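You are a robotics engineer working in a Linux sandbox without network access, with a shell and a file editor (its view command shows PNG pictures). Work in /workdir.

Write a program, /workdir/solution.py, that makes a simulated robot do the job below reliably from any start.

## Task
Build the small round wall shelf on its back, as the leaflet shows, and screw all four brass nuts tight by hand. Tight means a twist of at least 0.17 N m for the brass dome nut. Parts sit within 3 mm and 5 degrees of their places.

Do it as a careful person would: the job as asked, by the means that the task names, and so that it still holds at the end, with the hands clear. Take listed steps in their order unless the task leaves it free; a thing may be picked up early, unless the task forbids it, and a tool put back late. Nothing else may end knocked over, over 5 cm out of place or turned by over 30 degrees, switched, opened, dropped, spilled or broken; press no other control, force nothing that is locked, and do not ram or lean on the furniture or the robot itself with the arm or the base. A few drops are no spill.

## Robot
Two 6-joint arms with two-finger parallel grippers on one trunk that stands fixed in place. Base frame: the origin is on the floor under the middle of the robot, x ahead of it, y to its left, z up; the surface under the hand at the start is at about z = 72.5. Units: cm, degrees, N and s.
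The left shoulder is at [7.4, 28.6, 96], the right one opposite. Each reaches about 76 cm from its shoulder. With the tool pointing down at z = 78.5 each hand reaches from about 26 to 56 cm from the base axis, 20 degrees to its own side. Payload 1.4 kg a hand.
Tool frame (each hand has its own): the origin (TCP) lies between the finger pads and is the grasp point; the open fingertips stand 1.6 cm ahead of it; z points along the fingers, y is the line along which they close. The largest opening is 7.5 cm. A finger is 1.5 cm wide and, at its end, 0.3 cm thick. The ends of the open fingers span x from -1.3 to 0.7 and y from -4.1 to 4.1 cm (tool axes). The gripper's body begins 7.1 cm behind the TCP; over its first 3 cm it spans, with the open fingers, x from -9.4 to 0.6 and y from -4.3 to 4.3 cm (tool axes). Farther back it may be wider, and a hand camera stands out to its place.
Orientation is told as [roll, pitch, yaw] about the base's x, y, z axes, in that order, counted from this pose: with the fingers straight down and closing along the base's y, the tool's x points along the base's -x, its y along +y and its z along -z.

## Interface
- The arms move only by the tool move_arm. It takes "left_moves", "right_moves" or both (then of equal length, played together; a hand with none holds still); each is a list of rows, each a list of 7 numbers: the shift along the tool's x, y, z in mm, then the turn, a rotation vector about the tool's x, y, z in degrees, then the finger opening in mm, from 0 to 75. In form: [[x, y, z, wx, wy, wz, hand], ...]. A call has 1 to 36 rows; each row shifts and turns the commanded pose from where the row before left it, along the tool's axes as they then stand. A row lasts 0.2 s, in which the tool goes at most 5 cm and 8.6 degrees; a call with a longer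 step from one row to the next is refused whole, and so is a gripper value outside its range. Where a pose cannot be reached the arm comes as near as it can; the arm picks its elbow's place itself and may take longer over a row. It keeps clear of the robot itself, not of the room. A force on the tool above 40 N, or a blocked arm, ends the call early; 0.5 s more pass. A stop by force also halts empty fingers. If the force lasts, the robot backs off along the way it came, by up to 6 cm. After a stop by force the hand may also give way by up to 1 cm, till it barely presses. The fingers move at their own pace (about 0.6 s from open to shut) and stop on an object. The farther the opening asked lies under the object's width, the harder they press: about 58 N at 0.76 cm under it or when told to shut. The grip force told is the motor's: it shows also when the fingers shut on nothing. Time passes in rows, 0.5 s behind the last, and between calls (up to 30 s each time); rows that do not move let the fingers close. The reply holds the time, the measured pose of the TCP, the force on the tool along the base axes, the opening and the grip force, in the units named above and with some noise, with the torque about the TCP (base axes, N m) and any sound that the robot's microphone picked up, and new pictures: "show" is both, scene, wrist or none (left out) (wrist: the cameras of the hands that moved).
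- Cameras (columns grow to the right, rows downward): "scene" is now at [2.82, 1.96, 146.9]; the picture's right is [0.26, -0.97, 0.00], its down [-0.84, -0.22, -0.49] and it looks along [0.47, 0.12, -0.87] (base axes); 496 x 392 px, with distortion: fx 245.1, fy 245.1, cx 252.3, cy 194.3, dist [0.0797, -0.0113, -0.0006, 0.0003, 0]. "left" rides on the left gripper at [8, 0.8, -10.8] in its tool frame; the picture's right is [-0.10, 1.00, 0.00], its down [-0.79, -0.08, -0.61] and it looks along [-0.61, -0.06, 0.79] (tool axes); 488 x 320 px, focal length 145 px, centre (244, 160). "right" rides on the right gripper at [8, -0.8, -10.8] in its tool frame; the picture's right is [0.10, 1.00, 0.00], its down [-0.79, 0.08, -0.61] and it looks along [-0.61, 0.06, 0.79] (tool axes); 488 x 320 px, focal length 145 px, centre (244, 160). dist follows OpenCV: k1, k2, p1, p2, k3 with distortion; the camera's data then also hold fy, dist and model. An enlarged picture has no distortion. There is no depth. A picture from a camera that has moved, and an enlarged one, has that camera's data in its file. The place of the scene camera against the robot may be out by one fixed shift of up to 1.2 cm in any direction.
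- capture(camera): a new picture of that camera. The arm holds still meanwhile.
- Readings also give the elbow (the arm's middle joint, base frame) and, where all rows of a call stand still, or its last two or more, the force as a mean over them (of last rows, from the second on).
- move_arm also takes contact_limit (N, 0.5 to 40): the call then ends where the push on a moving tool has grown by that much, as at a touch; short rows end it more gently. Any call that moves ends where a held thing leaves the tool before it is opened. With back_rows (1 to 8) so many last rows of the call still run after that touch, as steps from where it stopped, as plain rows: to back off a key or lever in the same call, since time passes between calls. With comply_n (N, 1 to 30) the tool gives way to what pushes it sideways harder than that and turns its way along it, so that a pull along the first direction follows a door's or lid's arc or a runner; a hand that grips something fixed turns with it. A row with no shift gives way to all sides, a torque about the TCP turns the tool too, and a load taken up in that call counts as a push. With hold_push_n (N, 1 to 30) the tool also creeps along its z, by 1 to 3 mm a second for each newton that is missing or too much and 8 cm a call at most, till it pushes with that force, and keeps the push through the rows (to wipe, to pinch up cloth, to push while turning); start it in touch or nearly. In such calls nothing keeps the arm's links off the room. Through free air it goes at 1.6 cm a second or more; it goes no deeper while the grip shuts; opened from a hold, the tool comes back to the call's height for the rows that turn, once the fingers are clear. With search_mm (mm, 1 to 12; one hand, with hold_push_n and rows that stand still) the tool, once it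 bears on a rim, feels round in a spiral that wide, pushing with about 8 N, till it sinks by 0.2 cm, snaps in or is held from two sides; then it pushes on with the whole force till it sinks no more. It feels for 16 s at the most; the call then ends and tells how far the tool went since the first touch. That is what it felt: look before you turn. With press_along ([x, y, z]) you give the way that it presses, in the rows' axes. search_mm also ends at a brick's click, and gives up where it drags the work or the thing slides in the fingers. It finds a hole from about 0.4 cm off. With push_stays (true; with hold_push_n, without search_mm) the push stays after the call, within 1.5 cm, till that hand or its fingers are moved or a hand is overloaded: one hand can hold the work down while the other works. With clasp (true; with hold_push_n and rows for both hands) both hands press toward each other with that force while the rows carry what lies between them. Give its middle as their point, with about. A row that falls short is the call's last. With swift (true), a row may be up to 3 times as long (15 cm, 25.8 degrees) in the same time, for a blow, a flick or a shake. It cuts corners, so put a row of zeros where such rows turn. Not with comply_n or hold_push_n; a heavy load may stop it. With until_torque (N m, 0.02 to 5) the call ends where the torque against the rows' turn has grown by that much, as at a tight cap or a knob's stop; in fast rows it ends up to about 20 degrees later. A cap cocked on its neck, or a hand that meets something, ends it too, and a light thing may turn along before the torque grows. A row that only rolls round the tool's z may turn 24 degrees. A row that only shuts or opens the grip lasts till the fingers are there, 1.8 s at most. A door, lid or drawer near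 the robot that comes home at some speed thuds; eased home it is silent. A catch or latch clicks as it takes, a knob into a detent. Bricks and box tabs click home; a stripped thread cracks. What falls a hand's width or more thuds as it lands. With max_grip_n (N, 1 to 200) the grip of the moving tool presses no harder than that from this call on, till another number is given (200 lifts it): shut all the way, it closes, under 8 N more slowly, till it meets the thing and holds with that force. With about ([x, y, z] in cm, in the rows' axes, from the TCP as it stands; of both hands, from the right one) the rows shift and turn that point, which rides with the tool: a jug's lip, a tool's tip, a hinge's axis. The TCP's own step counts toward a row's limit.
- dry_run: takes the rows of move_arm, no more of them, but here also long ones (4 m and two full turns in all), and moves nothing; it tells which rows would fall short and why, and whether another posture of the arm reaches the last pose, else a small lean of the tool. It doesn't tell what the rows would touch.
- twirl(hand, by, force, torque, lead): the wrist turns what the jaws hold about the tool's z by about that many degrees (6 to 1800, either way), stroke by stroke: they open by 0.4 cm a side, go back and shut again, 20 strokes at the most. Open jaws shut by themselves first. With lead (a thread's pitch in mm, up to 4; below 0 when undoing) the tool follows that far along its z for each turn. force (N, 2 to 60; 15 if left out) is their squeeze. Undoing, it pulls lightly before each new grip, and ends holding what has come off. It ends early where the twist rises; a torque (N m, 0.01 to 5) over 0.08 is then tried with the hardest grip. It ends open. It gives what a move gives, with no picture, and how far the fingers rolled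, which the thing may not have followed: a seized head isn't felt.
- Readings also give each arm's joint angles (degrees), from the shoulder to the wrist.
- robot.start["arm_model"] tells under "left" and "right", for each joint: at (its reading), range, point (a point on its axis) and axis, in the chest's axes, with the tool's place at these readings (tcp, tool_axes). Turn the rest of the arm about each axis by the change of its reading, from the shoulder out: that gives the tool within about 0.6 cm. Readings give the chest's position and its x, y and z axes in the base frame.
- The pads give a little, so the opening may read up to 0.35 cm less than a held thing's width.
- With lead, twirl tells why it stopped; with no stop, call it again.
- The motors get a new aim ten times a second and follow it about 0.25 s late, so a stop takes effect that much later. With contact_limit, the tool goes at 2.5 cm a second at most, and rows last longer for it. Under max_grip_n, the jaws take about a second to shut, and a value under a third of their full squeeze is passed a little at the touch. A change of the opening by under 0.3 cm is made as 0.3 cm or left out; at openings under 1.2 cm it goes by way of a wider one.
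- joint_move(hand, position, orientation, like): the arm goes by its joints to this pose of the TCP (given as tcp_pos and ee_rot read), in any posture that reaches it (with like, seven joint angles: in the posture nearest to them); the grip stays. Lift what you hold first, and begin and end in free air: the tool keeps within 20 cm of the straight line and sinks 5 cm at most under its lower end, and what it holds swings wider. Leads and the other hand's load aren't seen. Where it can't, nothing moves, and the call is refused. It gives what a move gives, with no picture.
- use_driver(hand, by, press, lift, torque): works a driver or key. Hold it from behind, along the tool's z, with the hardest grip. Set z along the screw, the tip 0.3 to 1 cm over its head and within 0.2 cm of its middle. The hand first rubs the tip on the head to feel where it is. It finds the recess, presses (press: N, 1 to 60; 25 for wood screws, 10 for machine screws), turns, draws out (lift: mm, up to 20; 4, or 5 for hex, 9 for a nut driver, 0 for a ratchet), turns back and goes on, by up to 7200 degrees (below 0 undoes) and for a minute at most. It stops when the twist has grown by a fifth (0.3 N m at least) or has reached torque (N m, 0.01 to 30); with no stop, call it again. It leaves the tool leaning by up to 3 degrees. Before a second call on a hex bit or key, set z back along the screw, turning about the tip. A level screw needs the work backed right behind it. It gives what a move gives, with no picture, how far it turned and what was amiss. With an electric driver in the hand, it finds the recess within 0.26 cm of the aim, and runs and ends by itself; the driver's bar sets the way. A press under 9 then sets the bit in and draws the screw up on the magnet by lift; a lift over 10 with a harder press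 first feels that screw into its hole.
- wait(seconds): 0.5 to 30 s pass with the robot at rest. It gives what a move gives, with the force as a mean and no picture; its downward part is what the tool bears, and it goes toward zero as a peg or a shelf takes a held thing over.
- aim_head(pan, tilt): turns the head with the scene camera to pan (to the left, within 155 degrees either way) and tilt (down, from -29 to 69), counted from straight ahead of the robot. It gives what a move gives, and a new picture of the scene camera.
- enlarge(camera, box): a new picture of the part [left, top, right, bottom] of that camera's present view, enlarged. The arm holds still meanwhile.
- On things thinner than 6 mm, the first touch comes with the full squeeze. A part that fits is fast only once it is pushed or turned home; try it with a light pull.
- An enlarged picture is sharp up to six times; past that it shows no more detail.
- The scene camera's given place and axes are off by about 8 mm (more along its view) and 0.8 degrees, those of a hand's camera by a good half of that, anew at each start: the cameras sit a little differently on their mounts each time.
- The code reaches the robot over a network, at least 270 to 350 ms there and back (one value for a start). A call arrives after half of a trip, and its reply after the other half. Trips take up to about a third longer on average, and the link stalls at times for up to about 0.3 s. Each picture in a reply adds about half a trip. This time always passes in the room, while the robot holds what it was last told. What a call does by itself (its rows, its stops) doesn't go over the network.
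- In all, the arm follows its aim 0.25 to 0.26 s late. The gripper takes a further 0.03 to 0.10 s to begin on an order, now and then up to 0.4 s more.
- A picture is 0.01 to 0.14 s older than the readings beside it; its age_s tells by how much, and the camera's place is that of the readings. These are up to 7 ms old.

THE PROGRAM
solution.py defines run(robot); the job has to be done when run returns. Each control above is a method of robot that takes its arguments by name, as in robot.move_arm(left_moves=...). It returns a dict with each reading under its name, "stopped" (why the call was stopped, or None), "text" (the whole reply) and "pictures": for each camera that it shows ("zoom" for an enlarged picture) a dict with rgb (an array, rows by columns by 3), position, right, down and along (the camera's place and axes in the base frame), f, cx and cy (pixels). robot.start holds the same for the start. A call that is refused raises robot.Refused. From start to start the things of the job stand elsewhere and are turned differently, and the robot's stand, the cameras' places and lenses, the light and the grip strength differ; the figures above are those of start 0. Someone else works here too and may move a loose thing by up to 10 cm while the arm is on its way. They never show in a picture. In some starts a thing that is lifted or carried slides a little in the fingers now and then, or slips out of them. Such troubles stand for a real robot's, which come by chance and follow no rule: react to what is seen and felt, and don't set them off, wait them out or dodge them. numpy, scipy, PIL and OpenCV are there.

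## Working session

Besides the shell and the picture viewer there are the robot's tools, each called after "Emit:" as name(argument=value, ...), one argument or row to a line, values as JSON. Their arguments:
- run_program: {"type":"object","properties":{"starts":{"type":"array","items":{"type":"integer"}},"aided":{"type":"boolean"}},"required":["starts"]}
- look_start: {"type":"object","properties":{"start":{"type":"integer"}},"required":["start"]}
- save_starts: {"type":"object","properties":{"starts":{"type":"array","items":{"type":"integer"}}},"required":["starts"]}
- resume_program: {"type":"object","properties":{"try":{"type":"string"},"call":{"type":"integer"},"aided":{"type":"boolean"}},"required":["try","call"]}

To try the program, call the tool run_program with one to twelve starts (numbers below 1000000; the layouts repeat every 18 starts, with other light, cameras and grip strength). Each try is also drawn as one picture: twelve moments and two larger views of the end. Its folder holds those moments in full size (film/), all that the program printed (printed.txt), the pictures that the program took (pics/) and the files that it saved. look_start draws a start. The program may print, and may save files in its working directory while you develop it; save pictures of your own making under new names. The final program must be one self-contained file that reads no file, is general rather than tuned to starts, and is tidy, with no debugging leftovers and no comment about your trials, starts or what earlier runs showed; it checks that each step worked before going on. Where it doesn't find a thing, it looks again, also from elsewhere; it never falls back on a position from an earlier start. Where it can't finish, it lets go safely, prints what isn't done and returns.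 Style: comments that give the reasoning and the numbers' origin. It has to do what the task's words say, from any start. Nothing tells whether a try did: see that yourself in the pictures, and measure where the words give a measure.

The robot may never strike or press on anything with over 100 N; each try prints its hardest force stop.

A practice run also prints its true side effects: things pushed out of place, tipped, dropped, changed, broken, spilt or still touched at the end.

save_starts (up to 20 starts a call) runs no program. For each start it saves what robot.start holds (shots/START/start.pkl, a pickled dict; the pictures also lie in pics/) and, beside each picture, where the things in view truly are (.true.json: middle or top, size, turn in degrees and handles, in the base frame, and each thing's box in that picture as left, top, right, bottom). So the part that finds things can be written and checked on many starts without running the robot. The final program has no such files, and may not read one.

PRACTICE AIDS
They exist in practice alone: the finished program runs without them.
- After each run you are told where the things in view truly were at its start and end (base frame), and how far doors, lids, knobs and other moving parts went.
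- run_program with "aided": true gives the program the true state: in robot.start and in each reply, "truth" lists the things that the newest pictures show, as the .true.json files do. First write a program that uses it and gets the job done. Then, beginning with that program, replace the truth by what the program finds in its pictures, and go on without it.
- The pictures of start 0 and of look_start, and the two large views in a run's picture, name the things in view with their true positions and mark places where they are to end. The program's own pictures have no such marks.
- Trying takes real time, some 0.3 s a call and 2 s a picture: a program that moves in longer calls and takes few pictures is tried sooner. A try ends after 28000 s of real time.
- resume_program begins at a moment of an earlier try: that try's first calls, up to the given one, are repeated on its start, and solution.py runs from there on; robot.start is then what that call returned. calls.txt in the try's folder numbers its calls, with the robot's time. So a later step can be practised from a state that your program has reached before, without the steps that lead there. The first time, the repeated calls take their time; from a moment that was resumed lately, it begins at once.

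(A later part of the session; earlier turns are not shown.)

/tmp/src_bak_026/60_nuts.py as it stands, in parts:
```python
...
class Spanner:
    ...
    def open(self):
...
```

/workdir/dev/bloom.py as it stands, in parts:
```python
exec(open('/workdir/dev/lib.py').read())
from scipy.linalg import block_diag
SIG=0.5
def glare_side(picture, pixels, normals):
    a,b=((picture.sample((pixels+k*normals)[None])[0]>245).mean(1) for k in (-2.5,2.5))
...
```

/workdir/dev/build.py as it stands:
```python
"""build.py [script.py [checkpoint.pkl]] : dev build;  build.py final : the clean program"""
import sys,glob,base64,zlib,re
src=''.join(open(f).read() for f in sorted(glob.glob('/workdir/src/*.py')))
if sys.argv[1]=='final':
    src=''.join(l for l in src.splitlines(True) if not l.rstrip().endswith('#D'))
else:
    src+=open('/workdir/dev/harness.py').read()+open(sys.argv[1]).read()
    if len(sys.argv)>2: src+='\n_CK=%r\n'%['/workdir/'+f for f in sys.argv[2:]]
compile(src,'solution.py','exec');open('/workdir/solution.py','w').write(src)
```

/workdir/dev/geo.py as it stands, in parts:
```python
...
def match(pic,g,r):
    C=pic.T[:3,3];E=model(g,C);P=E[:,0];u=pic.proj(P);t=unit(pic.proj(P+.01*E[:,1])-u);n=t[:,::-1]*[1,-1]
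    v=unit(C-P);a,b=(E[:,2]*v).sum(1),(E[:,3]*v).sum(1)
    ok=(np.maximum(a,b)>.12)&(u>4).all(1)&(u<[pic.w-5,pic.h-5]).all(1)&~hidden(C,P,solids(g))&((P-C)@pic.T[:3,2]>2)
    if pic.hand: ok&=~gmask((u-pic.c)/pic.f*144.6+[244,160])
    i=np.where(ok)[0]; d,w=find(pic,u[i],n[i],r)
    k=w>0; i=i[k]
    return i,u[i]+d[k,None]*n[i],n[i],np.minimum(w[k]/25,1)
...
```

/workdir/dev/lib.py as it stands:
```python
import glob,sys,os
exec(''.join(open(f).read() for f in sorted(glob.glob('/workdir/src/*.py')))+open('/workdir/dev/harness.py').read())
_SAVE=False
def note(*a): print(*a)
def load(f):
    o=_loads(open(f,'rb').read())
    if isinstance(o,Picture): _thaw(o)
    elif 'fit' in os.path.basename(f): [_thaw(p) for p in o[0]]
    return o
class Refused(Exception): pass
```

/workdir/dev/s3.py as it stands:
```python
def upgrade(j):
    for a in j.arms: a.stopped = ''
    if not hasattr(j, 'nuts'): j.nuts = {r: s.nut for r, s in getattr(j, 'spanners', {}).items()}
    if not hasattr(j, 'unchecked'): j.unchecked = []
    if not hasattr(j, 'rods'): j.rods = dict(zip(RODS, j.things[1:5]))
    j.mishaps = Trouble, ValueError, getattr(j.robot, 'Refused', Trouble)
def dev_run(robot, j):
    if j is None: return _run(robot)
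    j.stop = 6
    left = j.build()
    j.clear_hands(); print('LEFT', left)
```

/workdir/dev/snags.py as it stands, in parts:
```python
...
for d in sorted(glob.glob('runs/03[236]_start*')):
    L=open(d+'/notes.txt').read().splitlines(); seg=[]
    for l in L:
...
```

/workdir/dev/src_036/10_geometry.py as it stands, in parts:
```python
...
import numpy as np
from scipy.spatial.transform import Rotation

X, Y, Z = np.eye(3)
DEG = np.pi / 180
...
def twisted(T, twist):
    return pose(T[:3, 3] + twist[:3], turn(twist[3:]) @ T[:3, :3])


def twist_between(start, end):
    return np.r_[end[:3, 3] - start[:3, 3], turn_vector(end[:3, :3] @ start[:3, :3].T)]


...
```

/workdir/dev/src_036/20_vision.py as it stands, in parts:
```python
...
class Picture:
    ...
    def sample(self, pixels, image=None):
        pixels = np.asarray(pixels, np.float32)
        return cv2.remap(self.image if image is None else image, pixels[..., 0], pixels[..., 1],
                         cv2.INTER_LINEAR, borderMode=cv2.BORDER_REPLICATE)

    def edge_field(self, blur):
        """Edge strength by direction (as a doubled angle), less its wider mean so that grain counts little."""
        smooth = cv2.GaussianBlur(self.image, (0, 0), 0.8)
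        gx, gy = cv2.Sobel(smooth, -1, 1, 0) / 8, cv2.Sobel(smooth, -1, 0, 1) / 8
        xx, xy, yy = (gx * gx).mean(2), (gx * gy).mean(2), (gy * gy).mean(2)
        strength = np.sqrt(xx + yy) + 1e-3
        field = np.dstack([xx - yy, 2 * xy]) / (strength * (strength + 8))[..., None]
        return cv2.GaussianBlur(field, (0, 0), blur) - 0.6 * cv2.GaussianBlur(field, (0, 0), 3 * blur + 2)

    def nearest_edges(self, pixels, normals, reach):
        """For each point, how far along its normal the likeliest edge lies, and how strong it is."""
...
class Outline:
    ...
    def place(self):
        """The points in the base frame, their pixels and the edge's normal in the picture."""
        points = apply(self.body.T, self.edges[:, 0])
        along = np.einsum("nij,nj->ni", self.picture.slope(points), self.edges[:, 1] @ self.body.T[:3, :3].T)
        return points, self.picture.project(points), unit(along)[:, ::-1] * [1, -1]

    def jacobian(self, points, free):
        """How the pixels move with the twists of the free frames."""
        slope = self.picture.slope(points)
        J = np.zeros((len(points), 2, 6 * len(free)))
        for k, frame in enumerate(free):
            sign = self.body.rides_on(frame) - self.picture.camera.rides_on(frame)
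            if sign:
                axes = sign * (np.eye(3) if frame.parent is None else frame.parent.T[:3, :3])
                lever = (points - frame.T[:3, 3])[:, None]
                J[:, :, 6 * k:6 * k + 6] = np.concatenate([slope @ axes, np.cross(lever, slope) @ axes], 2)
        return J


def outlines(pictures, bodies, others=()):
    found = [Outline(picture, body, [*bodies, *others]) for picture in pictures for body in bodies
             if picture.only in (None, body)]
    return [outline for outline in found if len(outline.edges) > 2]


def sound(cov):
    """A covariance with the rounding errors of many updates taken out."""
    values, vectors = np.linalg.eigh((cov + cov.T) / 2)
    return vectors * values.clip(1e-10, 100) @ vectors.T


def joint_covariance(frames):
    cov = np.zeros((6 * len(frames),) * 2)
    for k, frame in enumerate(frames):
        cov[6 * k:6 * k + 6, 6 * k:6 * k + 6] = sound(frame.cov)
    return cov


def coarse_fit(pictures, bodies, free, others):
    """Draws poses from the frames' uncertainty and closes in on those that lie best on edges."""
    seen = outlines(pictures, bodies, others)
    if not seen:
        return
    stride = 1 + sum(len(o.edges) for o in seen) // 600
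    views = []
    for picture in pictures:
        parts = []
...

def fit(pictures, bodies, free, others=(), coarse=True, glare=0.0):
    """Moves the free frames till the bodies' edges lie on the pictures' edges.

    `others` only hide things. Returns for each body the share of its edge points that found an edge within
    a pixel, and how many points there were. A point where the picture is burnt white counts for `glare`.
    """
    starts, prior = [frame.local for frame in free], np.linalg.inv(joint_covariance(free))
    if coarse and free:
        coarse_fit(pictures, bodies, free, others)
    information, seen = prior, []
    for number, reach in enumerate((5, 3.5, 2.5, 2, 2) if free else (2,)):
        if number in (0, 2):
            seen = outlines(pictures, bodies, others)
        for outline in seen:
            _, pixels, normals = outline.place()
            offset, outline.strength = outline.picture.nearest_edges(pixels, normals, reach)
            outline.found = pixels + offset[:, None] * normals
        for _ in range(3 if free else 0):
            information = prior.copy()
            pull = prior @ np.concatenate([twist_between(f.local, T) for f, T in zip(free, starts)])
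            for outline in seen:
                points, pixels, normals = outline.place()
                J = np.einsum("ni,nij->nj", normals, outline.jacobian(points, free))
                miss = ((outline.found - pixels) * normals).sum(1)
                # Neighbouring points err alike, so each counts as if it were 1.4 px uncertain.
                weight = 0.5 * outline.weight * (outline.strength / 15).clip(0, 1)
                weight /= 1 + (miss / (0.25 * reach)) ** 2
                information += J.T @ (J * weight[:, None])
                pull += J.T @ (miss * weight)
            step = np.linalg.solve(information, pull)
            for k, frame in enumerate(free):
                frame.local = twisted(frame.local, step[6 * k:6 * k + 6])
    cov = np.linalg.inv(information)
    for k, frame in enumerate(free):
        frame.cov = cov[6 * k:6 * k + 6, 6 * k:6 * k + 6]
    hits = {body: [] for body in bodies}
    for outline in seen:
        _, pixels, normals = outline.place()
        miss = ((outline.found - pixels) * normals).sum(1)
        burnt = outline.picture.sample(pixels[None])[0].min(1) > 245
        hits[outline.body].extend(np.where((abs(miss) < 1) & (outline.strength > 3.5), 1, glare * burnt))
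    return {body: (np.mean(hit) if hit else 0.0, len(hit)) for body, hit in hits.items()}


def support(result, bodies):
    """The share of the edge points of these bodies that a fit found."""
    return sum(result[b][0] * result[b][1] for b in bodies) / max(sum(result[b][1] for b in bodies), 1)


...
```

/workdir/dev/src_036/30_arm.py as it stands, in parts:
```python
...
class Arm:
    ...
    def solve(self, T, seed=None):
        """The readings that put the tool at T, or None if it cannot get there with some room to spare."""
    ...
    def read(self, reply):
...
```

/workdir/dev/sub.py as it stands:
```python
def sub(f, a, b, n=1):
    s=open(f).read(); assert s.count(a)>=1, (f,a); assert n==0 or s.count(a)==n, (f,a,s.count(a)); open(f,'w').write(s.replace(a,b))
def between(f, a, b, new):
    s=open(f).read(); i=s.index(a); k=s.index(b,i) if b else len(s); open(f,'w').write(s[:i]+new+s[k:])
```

```bash
cd /workdir; cp dev/src_036/20_vision.py /tmp/old_vision.py; python3 - <<'E'
exec(open('/workdir/dev/ed.py').read())
sub('10_geometry','''from scipy.spatial.transform import Rotation
''','''from scipy.linalg import block_diag
from scipy.spatial.transform import Rotation
''')
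sub('20_vision','''    def edge_field(self, blur):
''','''    def burnt(self, pixels):
        """For each pixel, the share of its three colours that is burnt out."""
        return (self.sample(pixels[None])[0] > 245).mean(1)

    def edge_field(self, blur):
''')
sub('20_vision','''    def jacobian(self, points, free):
''','''    def match(self, reach):
        """Finds the picture's edge next to each point, and which way along its normal glare would push it."""
        _, pixels, normals = self.place()
        offset, self.strength = self.picture.nearest_edges(pixels, normals, reach)
        self.found = pixels + offset[:, None] * normals
        self.pushed = self.picture.burnt(self.found - 2.5 * normals) - self.picture.burnt(self.found + 2.5 * normals)

    def jacobian(self, points, free):
''')
between('20_vision','def joint_covariance(frames):','def coarse_fit(','''def joint_covariance(frames):
    return block_diag(*(sound(frame.cov) for frame in frames))


''')
between('20_vision','def fit(pictures','def support(','''def fit(pictures, bodies, free, others=(), coarse=True, glare=0.0):
    """Moves the free frames till the bodies' edges lie on the pictures' edges.

    Burnt-out white blooms over its edges, by a pixel at worst; how far is found too, for each picture.
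    `others` only hide things. Returns for each body the share of its edge points that found an edge
    within a pixel, and how many points there were. A point that is lost in such white counts for `glare`.
    """
    def misses(outline, pixels, normals):
        """How far each point is from its edge, and how that changes with each picture's bloom."""
        pushed = np.outer(outline.pushed, [picture is outline.picture for picture in pictures])
        return ((outline.found - pixels) * normals).sum(1) - pushed @ blooms, pushed

    starts, blooms = [frame.local for frame in free], np.zeros(len(pictures))
    prior = np.linalg.inv(block_diag(joint_covariance(free), 0.5 ** 2 * np.eye(len(pictures))))
    if coarse:
        coarse_fit(pictures, bodies, free, others)
    for number, reach in enumerate((5, 3.5, 2.5, 2, 2)):
        if number in (0, 2):
            seen = outlines(pictures, bodies, others)
        for outline in seen:
            outline.match(reach)
        for _ in range(3):
            information = prior.copy()
            pull = prior @ np.concatenate([*(twist_between(f.local, T) for f, T in zip(free, starts)), -blooms])
            for outline in seen:
                points, pixels, normals = outline.place()
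                miss, pushed = misses(outline, pixels, normals)
                J = np.c_[np.einsum("ni,nij->nj", normals, outline.jacobian(points, free)), pushed]
                # Neighbouring points err alike, so each counts as if it were 1.4 px uncertain.
                weight = 0.5 * outline.weight * (outline.strength / 15).clip(0, 1)
                weight /= 1 + (miss / (0.25 * reach)) ** 2
                information += J.T @ (J * weight[:, None])
                pull += J.T @ (miss * weight)
            step = np.linalg.solve(information, pull)
            for k, frame in enumerate(free):
                frame.local = twisted(frame.local, step[6 * k:6 * k + 6])
            blooms += step[6 * len(free):]
    cov = np.linalg.inv(information)
    for k, frame in enumerate(free):
        frame.cov = cov[6 * k:6 * k + 6, 6 * k:6 * k + 6]
    hits = {body: [] for body in bodies}
    for outline in seen:
        _, pixels, normals = outline.place()
        hit = (abs(misses(outline, pixels, normals)[0]) < 1) & (outline.strength > 3.5)
        hits[outline.body].extend(np.where(hit, 1, glare * (outline.picture.burnt(pixels) == 1)))
    return {body: (np.mean(hit) if hit else 0.0, len(hit)) for body, hit in hits.items()}


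''')
E
cat > /tmp/b3.py <<'E'
exec(open('/workdir/dev/lib.py').read())
s=open('/tmp/old_vision.py').read(); exec(s[s.index('def fit('):s.index('def support(')].replace('def fit(','def oldfit('))
for d in sorted(glob.glob('/workdir/runs/03[236]_start*'))[int(sys.argv[1])::2]:
    L=[l for l in open(d+'/notes.txt').read().splitlines() if '] ' in l]
    names=[]
    for l in L:
        if '] fit' in l: names.append(l.split('] ')[1].split()[0])
        if 'CHECKPOINT survey' in l: break
    out=[]
    for n in (names[0],names[1],names[3],names[-1]):
        res=[]
        for fn in (oldfit,_fit):
            a=load(f'{d}/{n}.pkl'); r=fn(*a); res.append((support(r,a[1]),a[2][0].local))
        t=twist_between(res[0][1],res[1][1])
        out.append('%.2f>%.2f %.2fcm %.2fd'%(res[0][0],res[1][0],np.linalg.norm(t[:3]),np.linalg.norm(t[3:])/DEG))
    print(d.split('/')[-1],*out,sep=' | ',flush=True)
E
(OMP_NUM_THREADS=1 python3 /tmp/b3.py 0 > /tmp/o0 2>&1 & OMP_NUM_THREADS=1 python3 /tmp/b3.py 1 > /tmp/o1 2>&1 & wait); sort /tmp/o0 /tmp/o1
```

```text
032_start73 | 0.90>0.90 0.01cm 0.03d | 0.85>0.85 0.00cm 0.00d | 0.76>0.76 0.00cm 0.00d | 0.91>0.91 0.00cm 0.00d
032_start74 | 0.87>0.87 0.00cm 0.00d | 0.87>0.87 0.00cm 0.00d | 0.94>0.95 0.03cm 0.04d | 0.92>0.92 0.02cm 0.01d
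032_start75 | 0.90>0.90 0.00cm 0.00d | 0.89>0.89 0.00cm 0.00d | 0.93>0.93 0.00cm 0.00d | 0.92>0.92 0.00cm 0.00d
032_start76 | 0.86>0.86 0.00cm 0.01d | 0.89>0.89 0.00cm 0.00d | 0.93>0.93 0.01cm 0.02d | 0.93>0.93 0.01cm 0.00d
032_start78 | 0.86>0.88 0.01cm 0.03d | 0.87>0.87 0.00cm 0.00d | 0.95>0.95 0.02cm 0.02d | 0.94>0.94 0.01cm 0.00d
032_start80 | 0.88>0.88 0.00cm 0.02d | 0.85>0.85 0.00cm 0.00d | 0.76>0.76 0.00cm 0.01d | 0.92>0.92 0.00cm 0.00d
032_start83 | 0.90>0.90 0.00cm 0.00d | 0.86>0.86 0.00cm 0.00d | 0.76>0.75 0.02cm 0.04d | 0.80>0.80 0.01cm 0.00d
032_start84 | 0.88>0.88 0.00cm 0.00d | 0.88>0.88 0.00cm 0.00d | 0.92>0.92 0.00cm 0.00d | 0.91>0.91 0.00cm 0.00d
032_start85 | 0.86>0.86 0.01cm 0.03d | 0.88>0.88 0.00cm 0.00d | 0.90>0.90 0.01cm 0.02d | 0.89>0.90 0.01cm 0.01d
032_start87 | 0.87>0.87 0.00cm 0.01d | 0.84>0.84 0.00cm 0.00d | 0.91>0.92 0.03cm 0.06d | 0.92>0.92 0.02cm 0.01d
032_start88 | 0.90>0.90 0.00cm 0.00d | 0.88>0.88 0.00cm 0.00d | 0.76>0.76 0.00cm 0.00d | 0.82>0.82 0.00cm 0.00d
032_start89 | 0.88>0.88 0.00cm 0.00d | 0.90>0.90 0.00cm 0.00d | 0.94>0.94 0.03cm 0.04d | 0.93>0.93 0.01cm 0.01d
033_start100 | 0.88>0.88 0.00cm 0.01d | 0.84>0.84 0.00cm 0.00d | 0.90>0.90 0.01cm 0.01d | 0.92>0.92 0.00cm 0.00d
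033_start101 | 0.92>0.92 0.00cm 0.02d | 0.86>0.86 0.00cm 0.00d | 0.76>0.76 0.00cm 0.00d | 0.91>0.91 0.00cm 0.00d
033_start104 | 0.90>0.90 0.00cm 0.00d | 0.88>0.88 0.00cm 0.00d | 0.76>0.77 0.00cm 0.01d | 0.94>0.94 0.01cm 0.01d
033_start105 | 0.88>0.88 0.00cm 0.00d | 0.86>0.86 0.00cm 0.00d | 0.89>0.90 0.02cm 0.05d | 0.92>0.92 0.01cm 0.01d
033_start106 | 0.88>0.88 0.00cm 0.00d | 0.87>0.87 0.00cm 0.00d | 0.92>0.92 0.01cm 0.04d | 0.89>0.89 0.01cm 0.01d
033_start90 | 0.88>0.88 0.00cm 0.00d | 0.85>0.85 0.00cm 0.00d | 0.76>0.76 0.01cm 0.01d | 0.93>0.93 0.01cm 0.01d
033_start91 | 0.87>0.87 0.00cm 0.00d | 0.84>0.84 0.00cm 0.00d | 0.94>0.94 0.03cm 0.04d | 0.92>0.92 0.01cm 0.01d
033_start92 | 0.89>0.89 0.00cm 0.02d | 0.92>0.92 0.00cm 0.00d | 0.76>0.76 0.00cm 0.00d | 0.90>0.90 0.00cm 0.00d
033_start95 | 0.90>0.90 0.00cm 0.00d | 0.77>0.77 0.00cm 0.00d | 0.92>0.92 0.01cm 0.01d | 0.90>0.90 0.00cm 0.00d
033_start96 | 0.90>0.90 0.00cm 0.00d | 0.80>0.80 0.00cm 0.00d | 0.94>0.94 0.02cm 0.03d | 0.93>0.94 0.03cm 0.02d
033_start97 | 0.87>0.87 0.00cm 0.01d | 0.87>0.88 0.00cm 0.00d | 0.76>0.76 0.00cm 0.00d | 0.92>0.92 0.00cm 0.00d
033_start99 | 0.88>0.89 0.00cm 0.02d | 0.86>0.86 0.00cm 0.00d | 0.94>0.94 0.03cm 0.04d | 0.93>0.93 0.01cm 0.01d
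036_start125 | 0.84>0.84 0.00cm 0.00d | 0.87>0.87 0.01cm 0.04d | 0.96>0.96 0.02cm 0.02d | 0.95>0.95 0.01cm 0.01d
036_start127 | 0.89>0.89 0.00cm 0.00d | 0.87>0.87 0.00cm 0.00d | 0.94>0.94 0.00cm 0.00d | 0.90>0.90 0.00cm 0.00d
036_start128 | 0.90>0.91 0.01cm 0.03d | 0.84>0.84 0.00cm 0.00d | 0.92>0.93 0.00cm 0.01d | 0.90>0.90 0.00cm 0.00d
036_start95 | 0.90>0.90 0.00cm 0.00d | 0.78>0.78 0.00cm 0.00d | 0.90>0.90 0.01cm 0.02d | 0.91>0.91 0.00cm 0.00d
```

```bash
cd /workdir; sed -i 's/j.stop = 6/j.stop = 8/' dev/s3.py; python3 dev/build.py dev/s3.py runs/036_start125/ck0204.pkl
```

```text
(no output)
```

Emit:
resume_program(
  try="036_start125",
  call=204,
)

```text
start 125: the program ran to its end; ended at 667 s after 179 calls; force stops 0; side effects: none; picture: runs/038_start125/film.png
truly, at the start (base frame, cm): front hoop middle [45.5, 43.0, 75.6], turned -90.0 degrees; long drilled plank middle [45.5, -18.5, 78.4], turned 180.0 degrees; short drilled plank middle [45.5, -12.0, 78.4], turned 180.0 degrees; white spacer middle [52.1, -24.3, 73.9], turned 90.0 degrees; white spacer middle [30.6, -25.8, 73.9], turned -121.0 degrees; brass dome nut middle [31.4, -30.4, 74.2], turned 49.0 degrees; brass dome nut middle [39.0, -23.5, 74.2], turned 62.0 degrees; brass dome nut middle [49.0, -30.5, 74.2], turned 90.0 degrees; brass dome nut middle [56.0, -30.5, 74.2], turned 90.0 degrees; back hoop middle [45.5, 9.0, 80.2], turned -90.0 degrees; hoop shelf job board middle [45.5, 13.0, 74.0], turned -90.0 degrees
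truly, at the end (base frame, cm): front hoop middle [45.5, 43.0, 75.6], turned -90.0 degrees; long drilled plank middle [50.3, 9.1, 79.3], turned -89.0 degrees; short drilled plank middle [38.3, 9.0, 79.3], turned -89.0 degrees; white spacer middle [38.3, 18.4, 84.8], turned -87.0 degrees; brass dome nut middle [31.4, -30.4, 74.2], turned 50.0 degrees; brass dome nut middle [34.7, -20.2, 74.2], turned 61.0 degrees; brass dome nut middle [49.0, -30.5, 74.2], turned 90.0 degrees; brass dome nut middle [56.0, -30.5, 74.2], turned 90.0 degrees
LEFT []
```

```bash
cd /workdir; grep -E "identify|DIP|SLIDE|SNAG|AIM|CHECKPOINT|TROUBLE|LEFT" runs/038_start125/notes.txt | cut -c1-110
```

```text
[207 337s 12] identify spacer 0.45 tilt 0 [ 46.9  -14.39  73.9 ] [ 0. -0.  1.]
[210 342s 17] identify spacer 0.87 tilt 0 [ 52.76 -23.29  73.9 ] [-0.  0.  1.]
[232 378s 59] DIP to 0.8 push 0 [0.71] rel [-0.08 -0.05 -0.26 -0.03 -0.4 ] lack [-0.02  0.1  -0.11  0.4   0.06
[235 382s 67] DIP to 1.6 push 0 [0.82] rel [-0.06 -0.05 -0.23  0.02 -0.37] lack [0.07 0.94 0.08 0.   0.01 0.03
[238 389s 82] DIP to 1.6 push 2 [1.9] rel [-0.   -0.04 -0.78  0.47 -0.78] lack [-0.07 -0.47  0.05  0.73 -0.26 
[242 393s 90] SLIDE to 2.8 push 0 [2.67] rel [-0.05  0.02  0.26 -0.12  0.26] lack [-0.01  0.33 -0.35  0.3  -0.
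[246 396s 97] LEFT [-0.05  0.02  0.04  0.02 -0.01 -0.  ]
[246 396s 97] CHECKPOINT the near right spacer
[251 421s 117] identify spacer 0.91 tilt 4 [ 31.61 -25.98  74.48] [0.01 0.06 1.  ]
[256 433s 129] identify spacer 0.73 tilt 4 [ 31.6  -26.03  74.54] [0.01 0.07 1.  ]
[261 447s 141] identify spacer 0.96 tilt 0 [ 46.95 -14.4   73.88] [-0. -0.  1.]
[292 495s 197] DIP to 0.8 push 0 [0.73] rel [-0.12 -0.   -0.04  0.82 -0.63] lack [ 0.08 -0.03 -0.02  0.28 -0.0
[295 499s 204] DIP to 1.6 push 0 [0.75] rel [-0.07 -0.01  0.01  0.79 -0.61] lack [-0.09  1.03  0.05  0.04 -0.0
[298 506s 218] DIP to 1.6 push 2 [2.27] rel [-0.19  0.06  0.2   2.53 -0.14] lack [ 0.06 -0.89 -0.02  0.48 -0.2
[302 509s 230] SLIDE to 3.1 push 0 [2.65] rel [-0.01  0.03 -0.26  0.15 -0.24] lack [ 0.15  0.39  0.57 -1.19  0
[307 514s 241] LEFT [ 0.    0.02  0.04 -0.    0.04 -0.  ]
[307 514s 241] CHECKPOINT the far left spacer
[311 530s 255] identify spacer 0.76 tilt 0 [ 31.31 -24.99  73.9 ] [-0. -0.  1.]
[330 584s 303] identify spacer 0.86 tilt 0 [ 31.7  -13.19  73.9 ] [-0. -0.  1.]
[363 635s 362] DIP to 0.8 push 0 [0.76] rel [-0.12  0.01 -0.06  0.59 -0.16] lack [ 0.06 -0.05  0.01  0.32  0.1
[366 639s 373] DIP to 1.7 push 0 [0.8] rel [-0.09 -0.   -0.01  0.64 -0.2 ] lack [-0.07  1.37  0.07  0.03 -0.02
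[369 646s 390] DIP to 1.7 push 2 [1.77] rel [-0.11  0.01  0.53  2.    0.09] lack [ 0.   -0.41  0.3   0.33 -0.1
[373 650s 399] SLIDE to 2.7 push 0 [2.58] rel [ 0.05 -0.03  0.07  0.12  0.14] lack [-0.05  0.07  0.2  -0.31 -0
[377 654s 410] SLIDE to 3.1 push 0 [2.71] rel [ 0.06 -0.03  0.08 -0.02 -0.05] lack [-0.03  0.3   0.57 -0.84 -0
[382 660s 421] LEFT [ 0.03 -0.01  0.05  0.05  0.1  -0.  ]
[382 660s 421] CHECKPOINT the near left spacer
```

```bash
cd /workdir; awk -F'[][ ]' '$2>=247 && $2<=262' runs/038_start125/notes.txt | grep -v -E "settle|step " | cut -c1-210; python3 - <<'E'
import cv2,glob,numpy as np
R='/workdir/runs/038_start125/'
a=sorted(glob.glob(R+'fit0251_*.jpg')); b=sorted(glob.glob(R+'fit0253_*.jpg')); c=sorted(glob.glob(R+'fit0207_*.jpg'))
ims=[cv2.imread(f)[:640,:976] for f in (a[1],b[0],b[-1],c[1])]
cv2.imwrite('/workdir/dev/m.png',np.vstack([np.hstack(ims[:2]),np.hstack(ims[2:])]))
E
```

```text
[247 396s 103] loose s0.74(31.1,-24.9) n0.63(49.7,-29.6) n0.59(56.2,-29.4) n0.81(39.6,-22.7) s0.79(47.1,-14.5) n0.78(32.2,-29.8)
[247 396s 103] travel right [-57.7  19.   82.   77.   90.  -17. ] room 2.8
[248 410s 108] travel left [67.42 53.31 77.67  1.57 90.21  0.83] room 2.9
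[251 421s 115] fit0251_027 0.2s 0.73/262 0.00/10 | [-0.01  0.46 -1.64  1.74 -0.3  -0.23]
[251 421s 115] fit0251_028 0.3s 1.00/210 0.20/83 | [ 2.19  1.42 -1.18  2.53 -0.34 -0.16]
[251 421s 116] fit0251_029 0.2s 0.73/276 0.07/44 | [-0.17  1.78 -1.14  2.14 -0.37 -0.05]
[251 421s 116] loose s0.92(31.9,-26.5) n0.45(39.5,-23.0) n0.63(49.7,-29.6) n0.59(56.2,-29.4) s0.79(47.1,-14.5)
[251 421s 116] fit0251_030 0.1s 0.41/79 | [ 0.01 -0.31  0.03 -0.07 -0.03  0.  ]
[251 421s 116] fit0251_031 0.1s 0.38/34 | [-0.36 -0.3   0.01  0.   -0.02 13.71]
[251 421s 116] fit0251_032 0.1s 0.44/34 | [ 0.09 -0.07  0.32 13.08 -9.41 -8.91]
[251 421s 116] fit0251_033 0.1s 0.38/34 | [ 0.28  0.03  0.01  0.   -0.   -7.63]
[251 421s 116] fit0251_034 0.1s 0.95/79 | [  0.05   0.44   0.23  15.22 -29.06   2.94]
[251 421s 116] fit0251_035 0.1s 0.33/79 | [-0.01 -0.18  0.01  0.05 -0.04 -4.95]
[251 421s 116] fit0251_036 0.1s 0.96/79 | [ -0.02   0.44   0.18  27.1  -15.96   3.29]
[251 421s 117] fit0251_037 0.1s 0.32/77 | [ 0.06 -0.31  0.02  0.16  0.04 11.87]
[251 421s 117] fit0251_038 0.1s 0.91/78 | [-0.13  0.39  0.15 31.14  0.63  1.79]
[251 421s 117] fit0251_039 0.1s 0.39/77 | [ 0.05 -0.23  0.01  0.09  0.07  1.5 ]
[251 421s 117] fit0251_040 0.1s 0.91/79 | [-0.27  0.36  0.15 27.09 16.29 -1.71]
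[251 421s 117] fit0251_041 0.1s 0.43/79 | [-0.01 -0.16  0.01  0.02  0.03  9.03]
[251 421s 117] fit0251_042 0.1s 0.94/78 | [-0.38  0.33  0.18 15.61 28.37 -3.17]
[251 421s 117] identify spacer 0.91 tilt 4 [ 31.61 -25.98  74.48] [0.01 0.06 1.  ]
[251 421s 117] direct left yaw -65 lean 35 cost 16 [ 31.61 -25.98  74.48] room 2.02 [67.32 68.84 52.43 21.3  89.95  0.89]
[251 421s 117] travel left [67.32 66.48 51.48 24.58 89.94  0.89] room 3.2
[253 427s 121] fit0253_043 0.2s 0.69/194 0.38/78 | [-0.17  1.1  -1.73  2.15 -0.32 -0.  ] [-0.01 -0.02 -0.01  0.25 -0.2   1.33]
[253 427s 122] fit0253_044 0.2s 0.69/193 0.46/78 | [-0.16  0.9  -1.81  2.11 -0.35 -0.02] [-0.07 -0.02  0.    0.19 -0.6  -1.65]
[253 427s 122] fit0253_045 0.3s 0.70/187 0.27/79 | [-0.07  0.4  -2.19  0.92 -0.3  -0.26] [-0.29 -0.23  0.17  1.39  1.12 -2.75]
[254 427s 123] loose n0.86(56.8,-29.6) n0.45(39.5,-23.0) n0.63(49.7,-29.6) s0.79(47.1,-14.5) s1.00(31.6,-26.0)
[254 427s 124] travel left [ 70.06  56.8   69.07   8.35 102.59  13.52] room 3.0
[256 433s 127] fit0256_046 0.2s 0.64/306 0.16/51 | [ 0.37  1.29 -1.5   2.23 -0.39  0.34]
[256 433s 128] fit0256_047 0.2s 0.65/305 0.15/52 | [ 0.36  1.29 -1.49  2.3  -0.42  0.38]
[256 433s 128] fit0256_048 0.2s 0.65/305 0.19/53 | [ 0.34  1.27 -1.47  2.45 -0.46  0.48]
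[256 433s 128] loose s0.84(32.2,-26.7) n0.86(56.8,-29.6) n0.63(49.7,-29.6) s0.79(47.1,-14.5)
[256 433s 128] fit0256_049 0.1s 0.30/79 | [ 0.03 -0.21  0.02 -0.04 -0.1   0.  ]
[256 433s 128] fit0256_050 0.1s 0.41/79 | [-0.08 -0.08  0.   -0.   -0.03 -5.71]
[256 433s 128] fit0256_051 0.1s 0.38/34 | [ 0.01 -0.23  0.44  3.5   4.62 -2.43]
[256 433s 128] fit0256_052 0.1s 0.31/78 | [ 0.04  0.09 -0.   -0.02  0.04 -6.63]
[256 433s 128] fit0256_053 0.1s 0.78/78 | [ -0.15   0.46   0.25  14.48 -28.76   4.19]
[256 433s 128] fit0256_054 0.1s 0.47/34 | [  0.31   0.16   0.     0.02  -0.02 -12.33]
[256 433s 129] fit0256_055 0.1s 0.67/79 | [ -0.16   0.41   0.17  25.97 -15.48   4.55]
[256 433s 129] fit0256_056 0.1s 0.28/78 | [ 0.01 -0.16  0.01  0.01  0.   -0.18]
[256 433s 129] fit0256_057 0.1s 0.65/78 | [-0.19  0.29  0.09 29.87  0.67  2.52]
[256 433s 129] fit0256_058 0.1s 0.35/77 | [-0.1  -0.18  0.01  0.05  0.03  0.53]
[256 433s 129] fit0256_059 0.1s 0.59/78 | [-0.28  0.22  0.07 25.97 16.17  0.59]
[256 433s 129] fit0256_060 0.1s 0.31/78 | [-0.01 -0.13  0.01  0.06  0.1  -2.85]
[256 433s 129] fit0256_061 0.1s 0.65/78 | [-0.38  0.15  0.08 14.87 27.4  -1.82]
[256 433s 129] identify spacer 0.73 tilt 4 [ 31.6  -26.03  74.54] [0.01 0.07 1.  ]
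[256 433s 129] direct left yaw -65 lean 35 cost 17 [ 31.6  -26.03  74.54] room 2.23 [67.34 68.93 52.1  21.54 89.95  0.89]
[256 433s 129] travel left [67.34 66.58 51.13 24.83 89.94  0.89] room 3.2
[258 439s 134] fit0258_062 0.2s 0.68/204 0.33/78 | [-0.04  0.95 -1.78  2.49 -0.39  0.06] [-0.11  0.17  0.08  0.23 -0.16 -1.66]
[258 439s 134] fit0258_063 0.2s 0.68/199 0.44/78 | [ 0.04  0.39 -2.11  1.94 -0.44  0.02] [-0.3   0.22  0.13 -2.23  0.21  0.76]
[258 439s 134] fit0258_064 0.3s 0.71/191 0.22/79 | [ 0.07  0.3  -2.27  1.21 -0.42 -0.09] [-0.37 -0.1   0.19  0.15 -0.8  -3.44]
[259 439s 136] loose n0.86(56.8,-29.6) n0.63(49.7,-29.6) s0.79(47.1,-14.5) s1.00(31.6,-26.0)
[259 439s 136] travel left [ 56.21  64.62  52.91  29.42 123.77  43.43] room 2.8
[261 447s 141] fit0261_065 0.2s 0.81/146 0.40/168 0.81/454 0.96/25 | [-0.11  0.15 -0.36  1.08 -0.05 -0.24]
[261 447s 141] loose s0.79(47.4,-14.5) n0.86(56.8,-29.6) n0.63(49.7,-29.6) s1.00(31.6,-26.0)
[261 447s 141] fit0261_066 0.1s 0.96/78 | [-0.7   0.17 -0.02  0.01 -0.08 -0.  ]
[261 447s 141] identify spacer 0.96 tilt 0 [ 46.95 -14.4   73.88] [-0. -0.  1.]
[261 447s 142] direct left yaw -32 lean 35 cost 23 [ 46.95 -14.4   73.88] room 0.77 [50.83 65.76 59.21 18.27 99.08 15.05]
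[261 447s 142] travel left [50.82 63.24 58.47 21.52 99.07 15.04] room 2.2
```

View /workdir/dev/m.png

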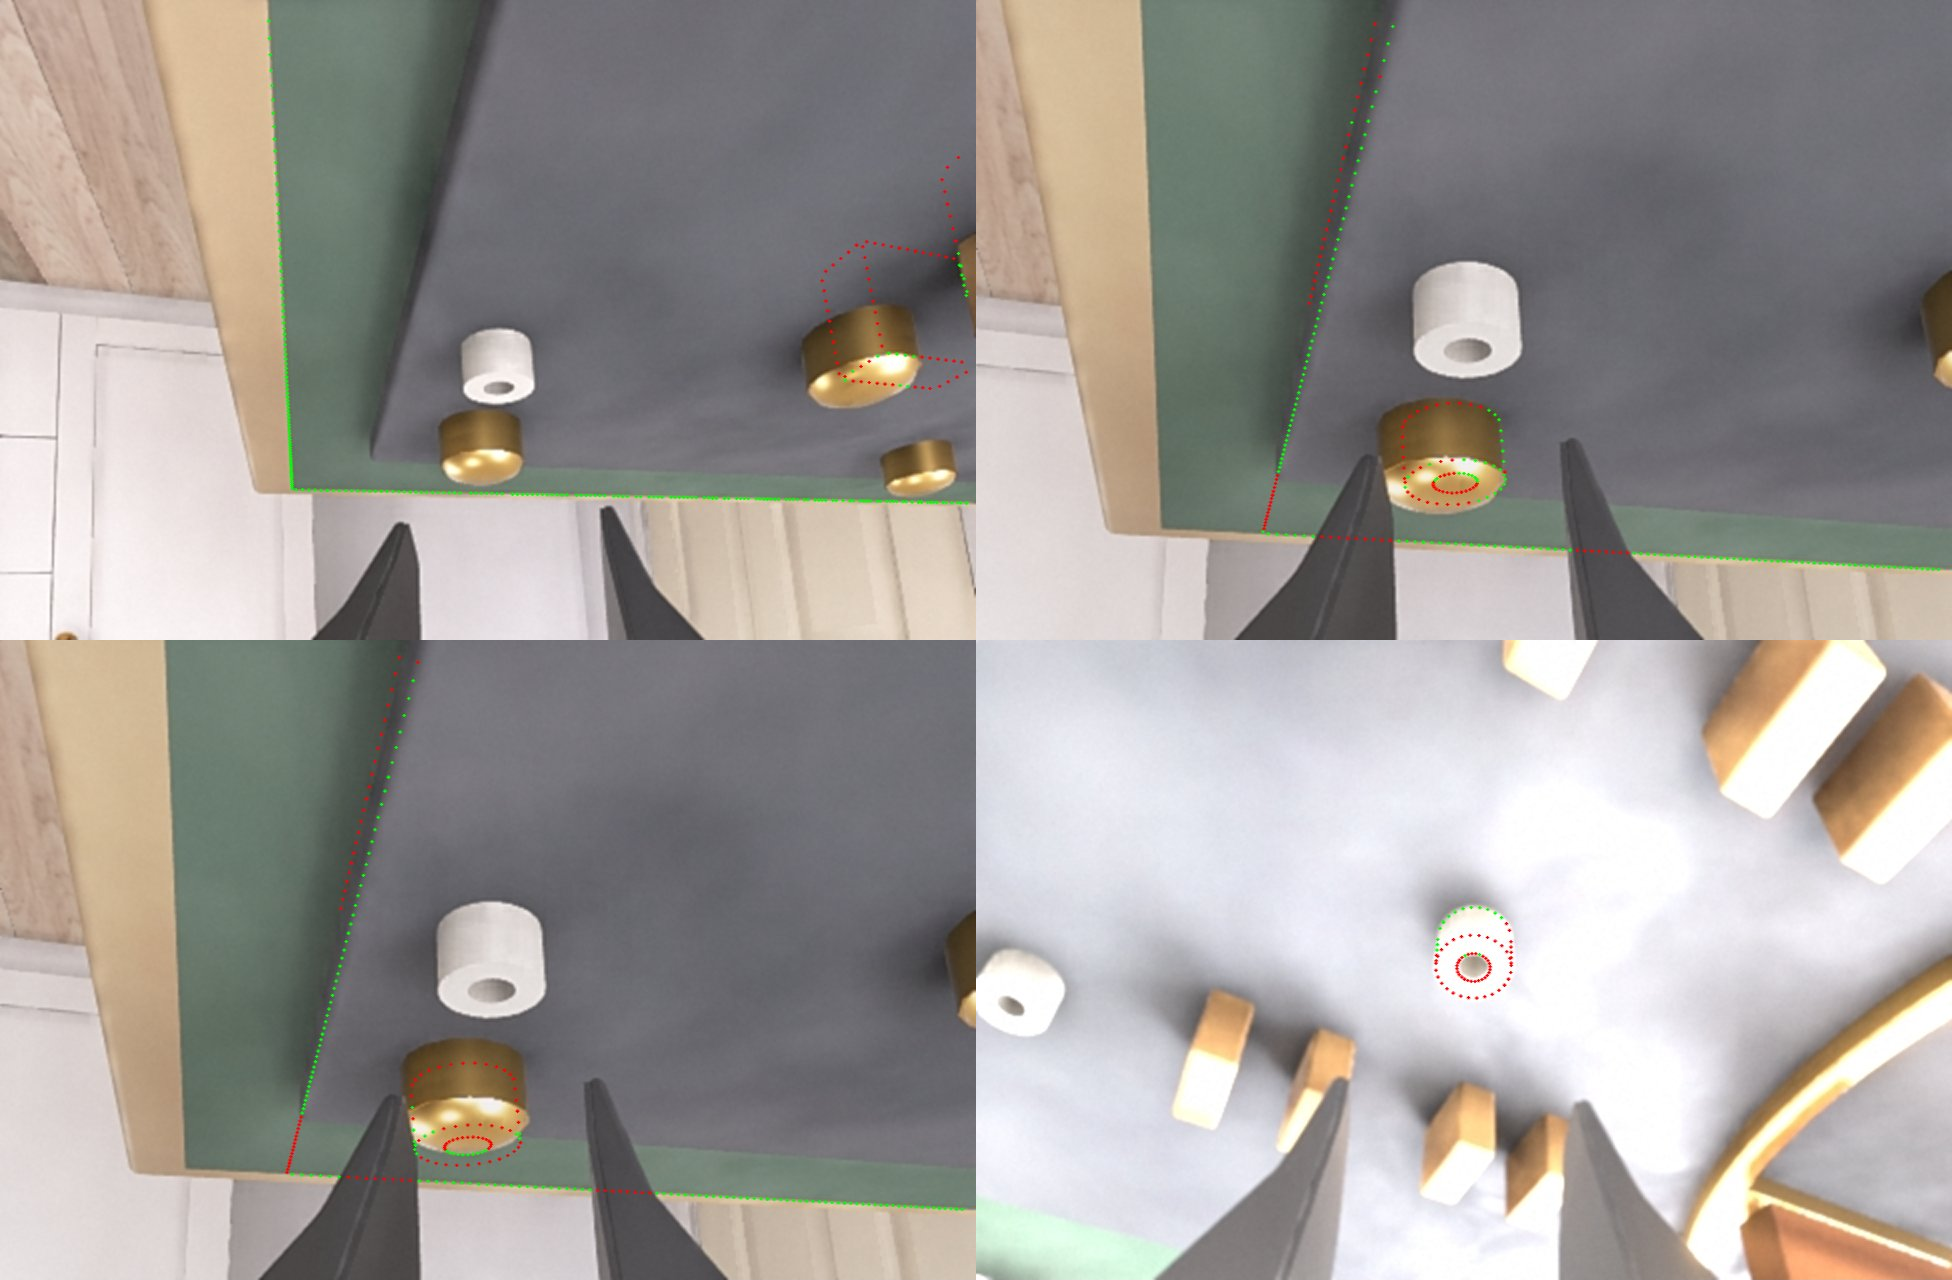

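```bash
cd /workdir; ls; ls dev | head -100; df -h . | tail -1; ps aux | head -20
```

```text
dev
pics
runs
shots
solution.py
src
start0
arm0.py
base.py
bias.py
bloom.py
build.py
c2p.py
cal.pkl
cal.py
cal2.py
cal3.py
calls.py
col.py
drift.py
ed.py
final_034.py
fing.py
fits.py
g.pkl
geo.py
geo2.py
geo3.py
geo4.py
harness.py
ins.py
kin.py
lib.py
m.png
m2.png
mo.py
mock.py
mocks.sh
mont.py
n.sh
nutstarts.py
p1.py
pm.py
reach.py
refit.py
replay.py
s1.py
s2.py
s3.py
shares.py
snags.py
sp_check.py
src_031
src_032
src_033
src_034
src_036
sub.py
t1.py
t128.py
t_56.py
t_70.py
t_gauge.py
t_plan.py
t_rod.py
t_slip.py
t_spots.py
tight.py
vis0.py
x2.py
/dev/vda        252G   30G   52G  37% /
USER       PID %CPU %MEM    VSZ   RSS TTY      STAT START   TIME COMMAND
root         1  0.7  0.3  66168 14096 ?        S<Ll  2026   7:20 /process_api --firecracker-init --addr 0.0.0.0:2024 --max-ws-buffer-size 32768 --block-local-connections --log-vsock-port 5002 --control-vsock-port 5001 --listen-vsock-port 2024 --tcp-readiness-only --auth-required
root         2  0.0  0.0      0     0 ?        S     2026   0:00 [kthreadd]
root         3  0.0  0.0      0     0 ?        S     2026   0:00 [pool_workqueue_release]
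root         4  0.0  0.0      0     0 ?        I<    2026   0:00 [kworker/R-rcu_gp]
root         5  0.0  0.0      0     0 ?        I<    2026   0:00 [kworker/R-sync_wq]
root         6  0.0  0.0      0     0 ?        I<    2026   0:00 [kworker/R-kvfree_rcu_reclaim]
root         7  0.0  0.0      0     0 ?        I<    2026   0:00 [kworker/R-slub_flushwq]
root         8  0.0  0.0      0     0 ?        I<    2026   0:00 [kworker/R-netns]
root        10  0.0  0.0      0     0 ?        I<    2026   0:00 [kworker/0:0H-kblockd]
root        13  0.0  0.0      0     0 ?        I<    2026   0:00 [kworker/R-mm_percpu_wq]
root        14  0.0  0.0      0     0 ?        S     2026   0:00 [ksoftirqd/0]
root        15  0.0  0.0      0     0 ?        I     2026   0:07 [rcu_preempt]
root        16  0.0  0.0      0     0 ?        S     2026   0:00 [rcu_exp_par_gp_kthread_worker/0]
root        17  0.0  0.0      0     0 ?        S     2026   0:00 [rcu_exp_gp_kthread_worker]
root        18  0.0  0.0      0     0 ?        S     2026   0:00 [migration/0]
root        19  0.0  0.0      0     0 ?        I<    2026   0:00 [kworker/R-vmap_drain]
root        20  0.0  0.0      0     0 ?        I<    2026   0:00 [kworker/R-vmap_drain_helpers]
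root        21  0.0  0.0      0     0 ?        S     2026   0:00 [cpuhp/0]
root        22  0.0  0.0      0     0 ?        S     2026   0:00 [cpuhp/1]
```

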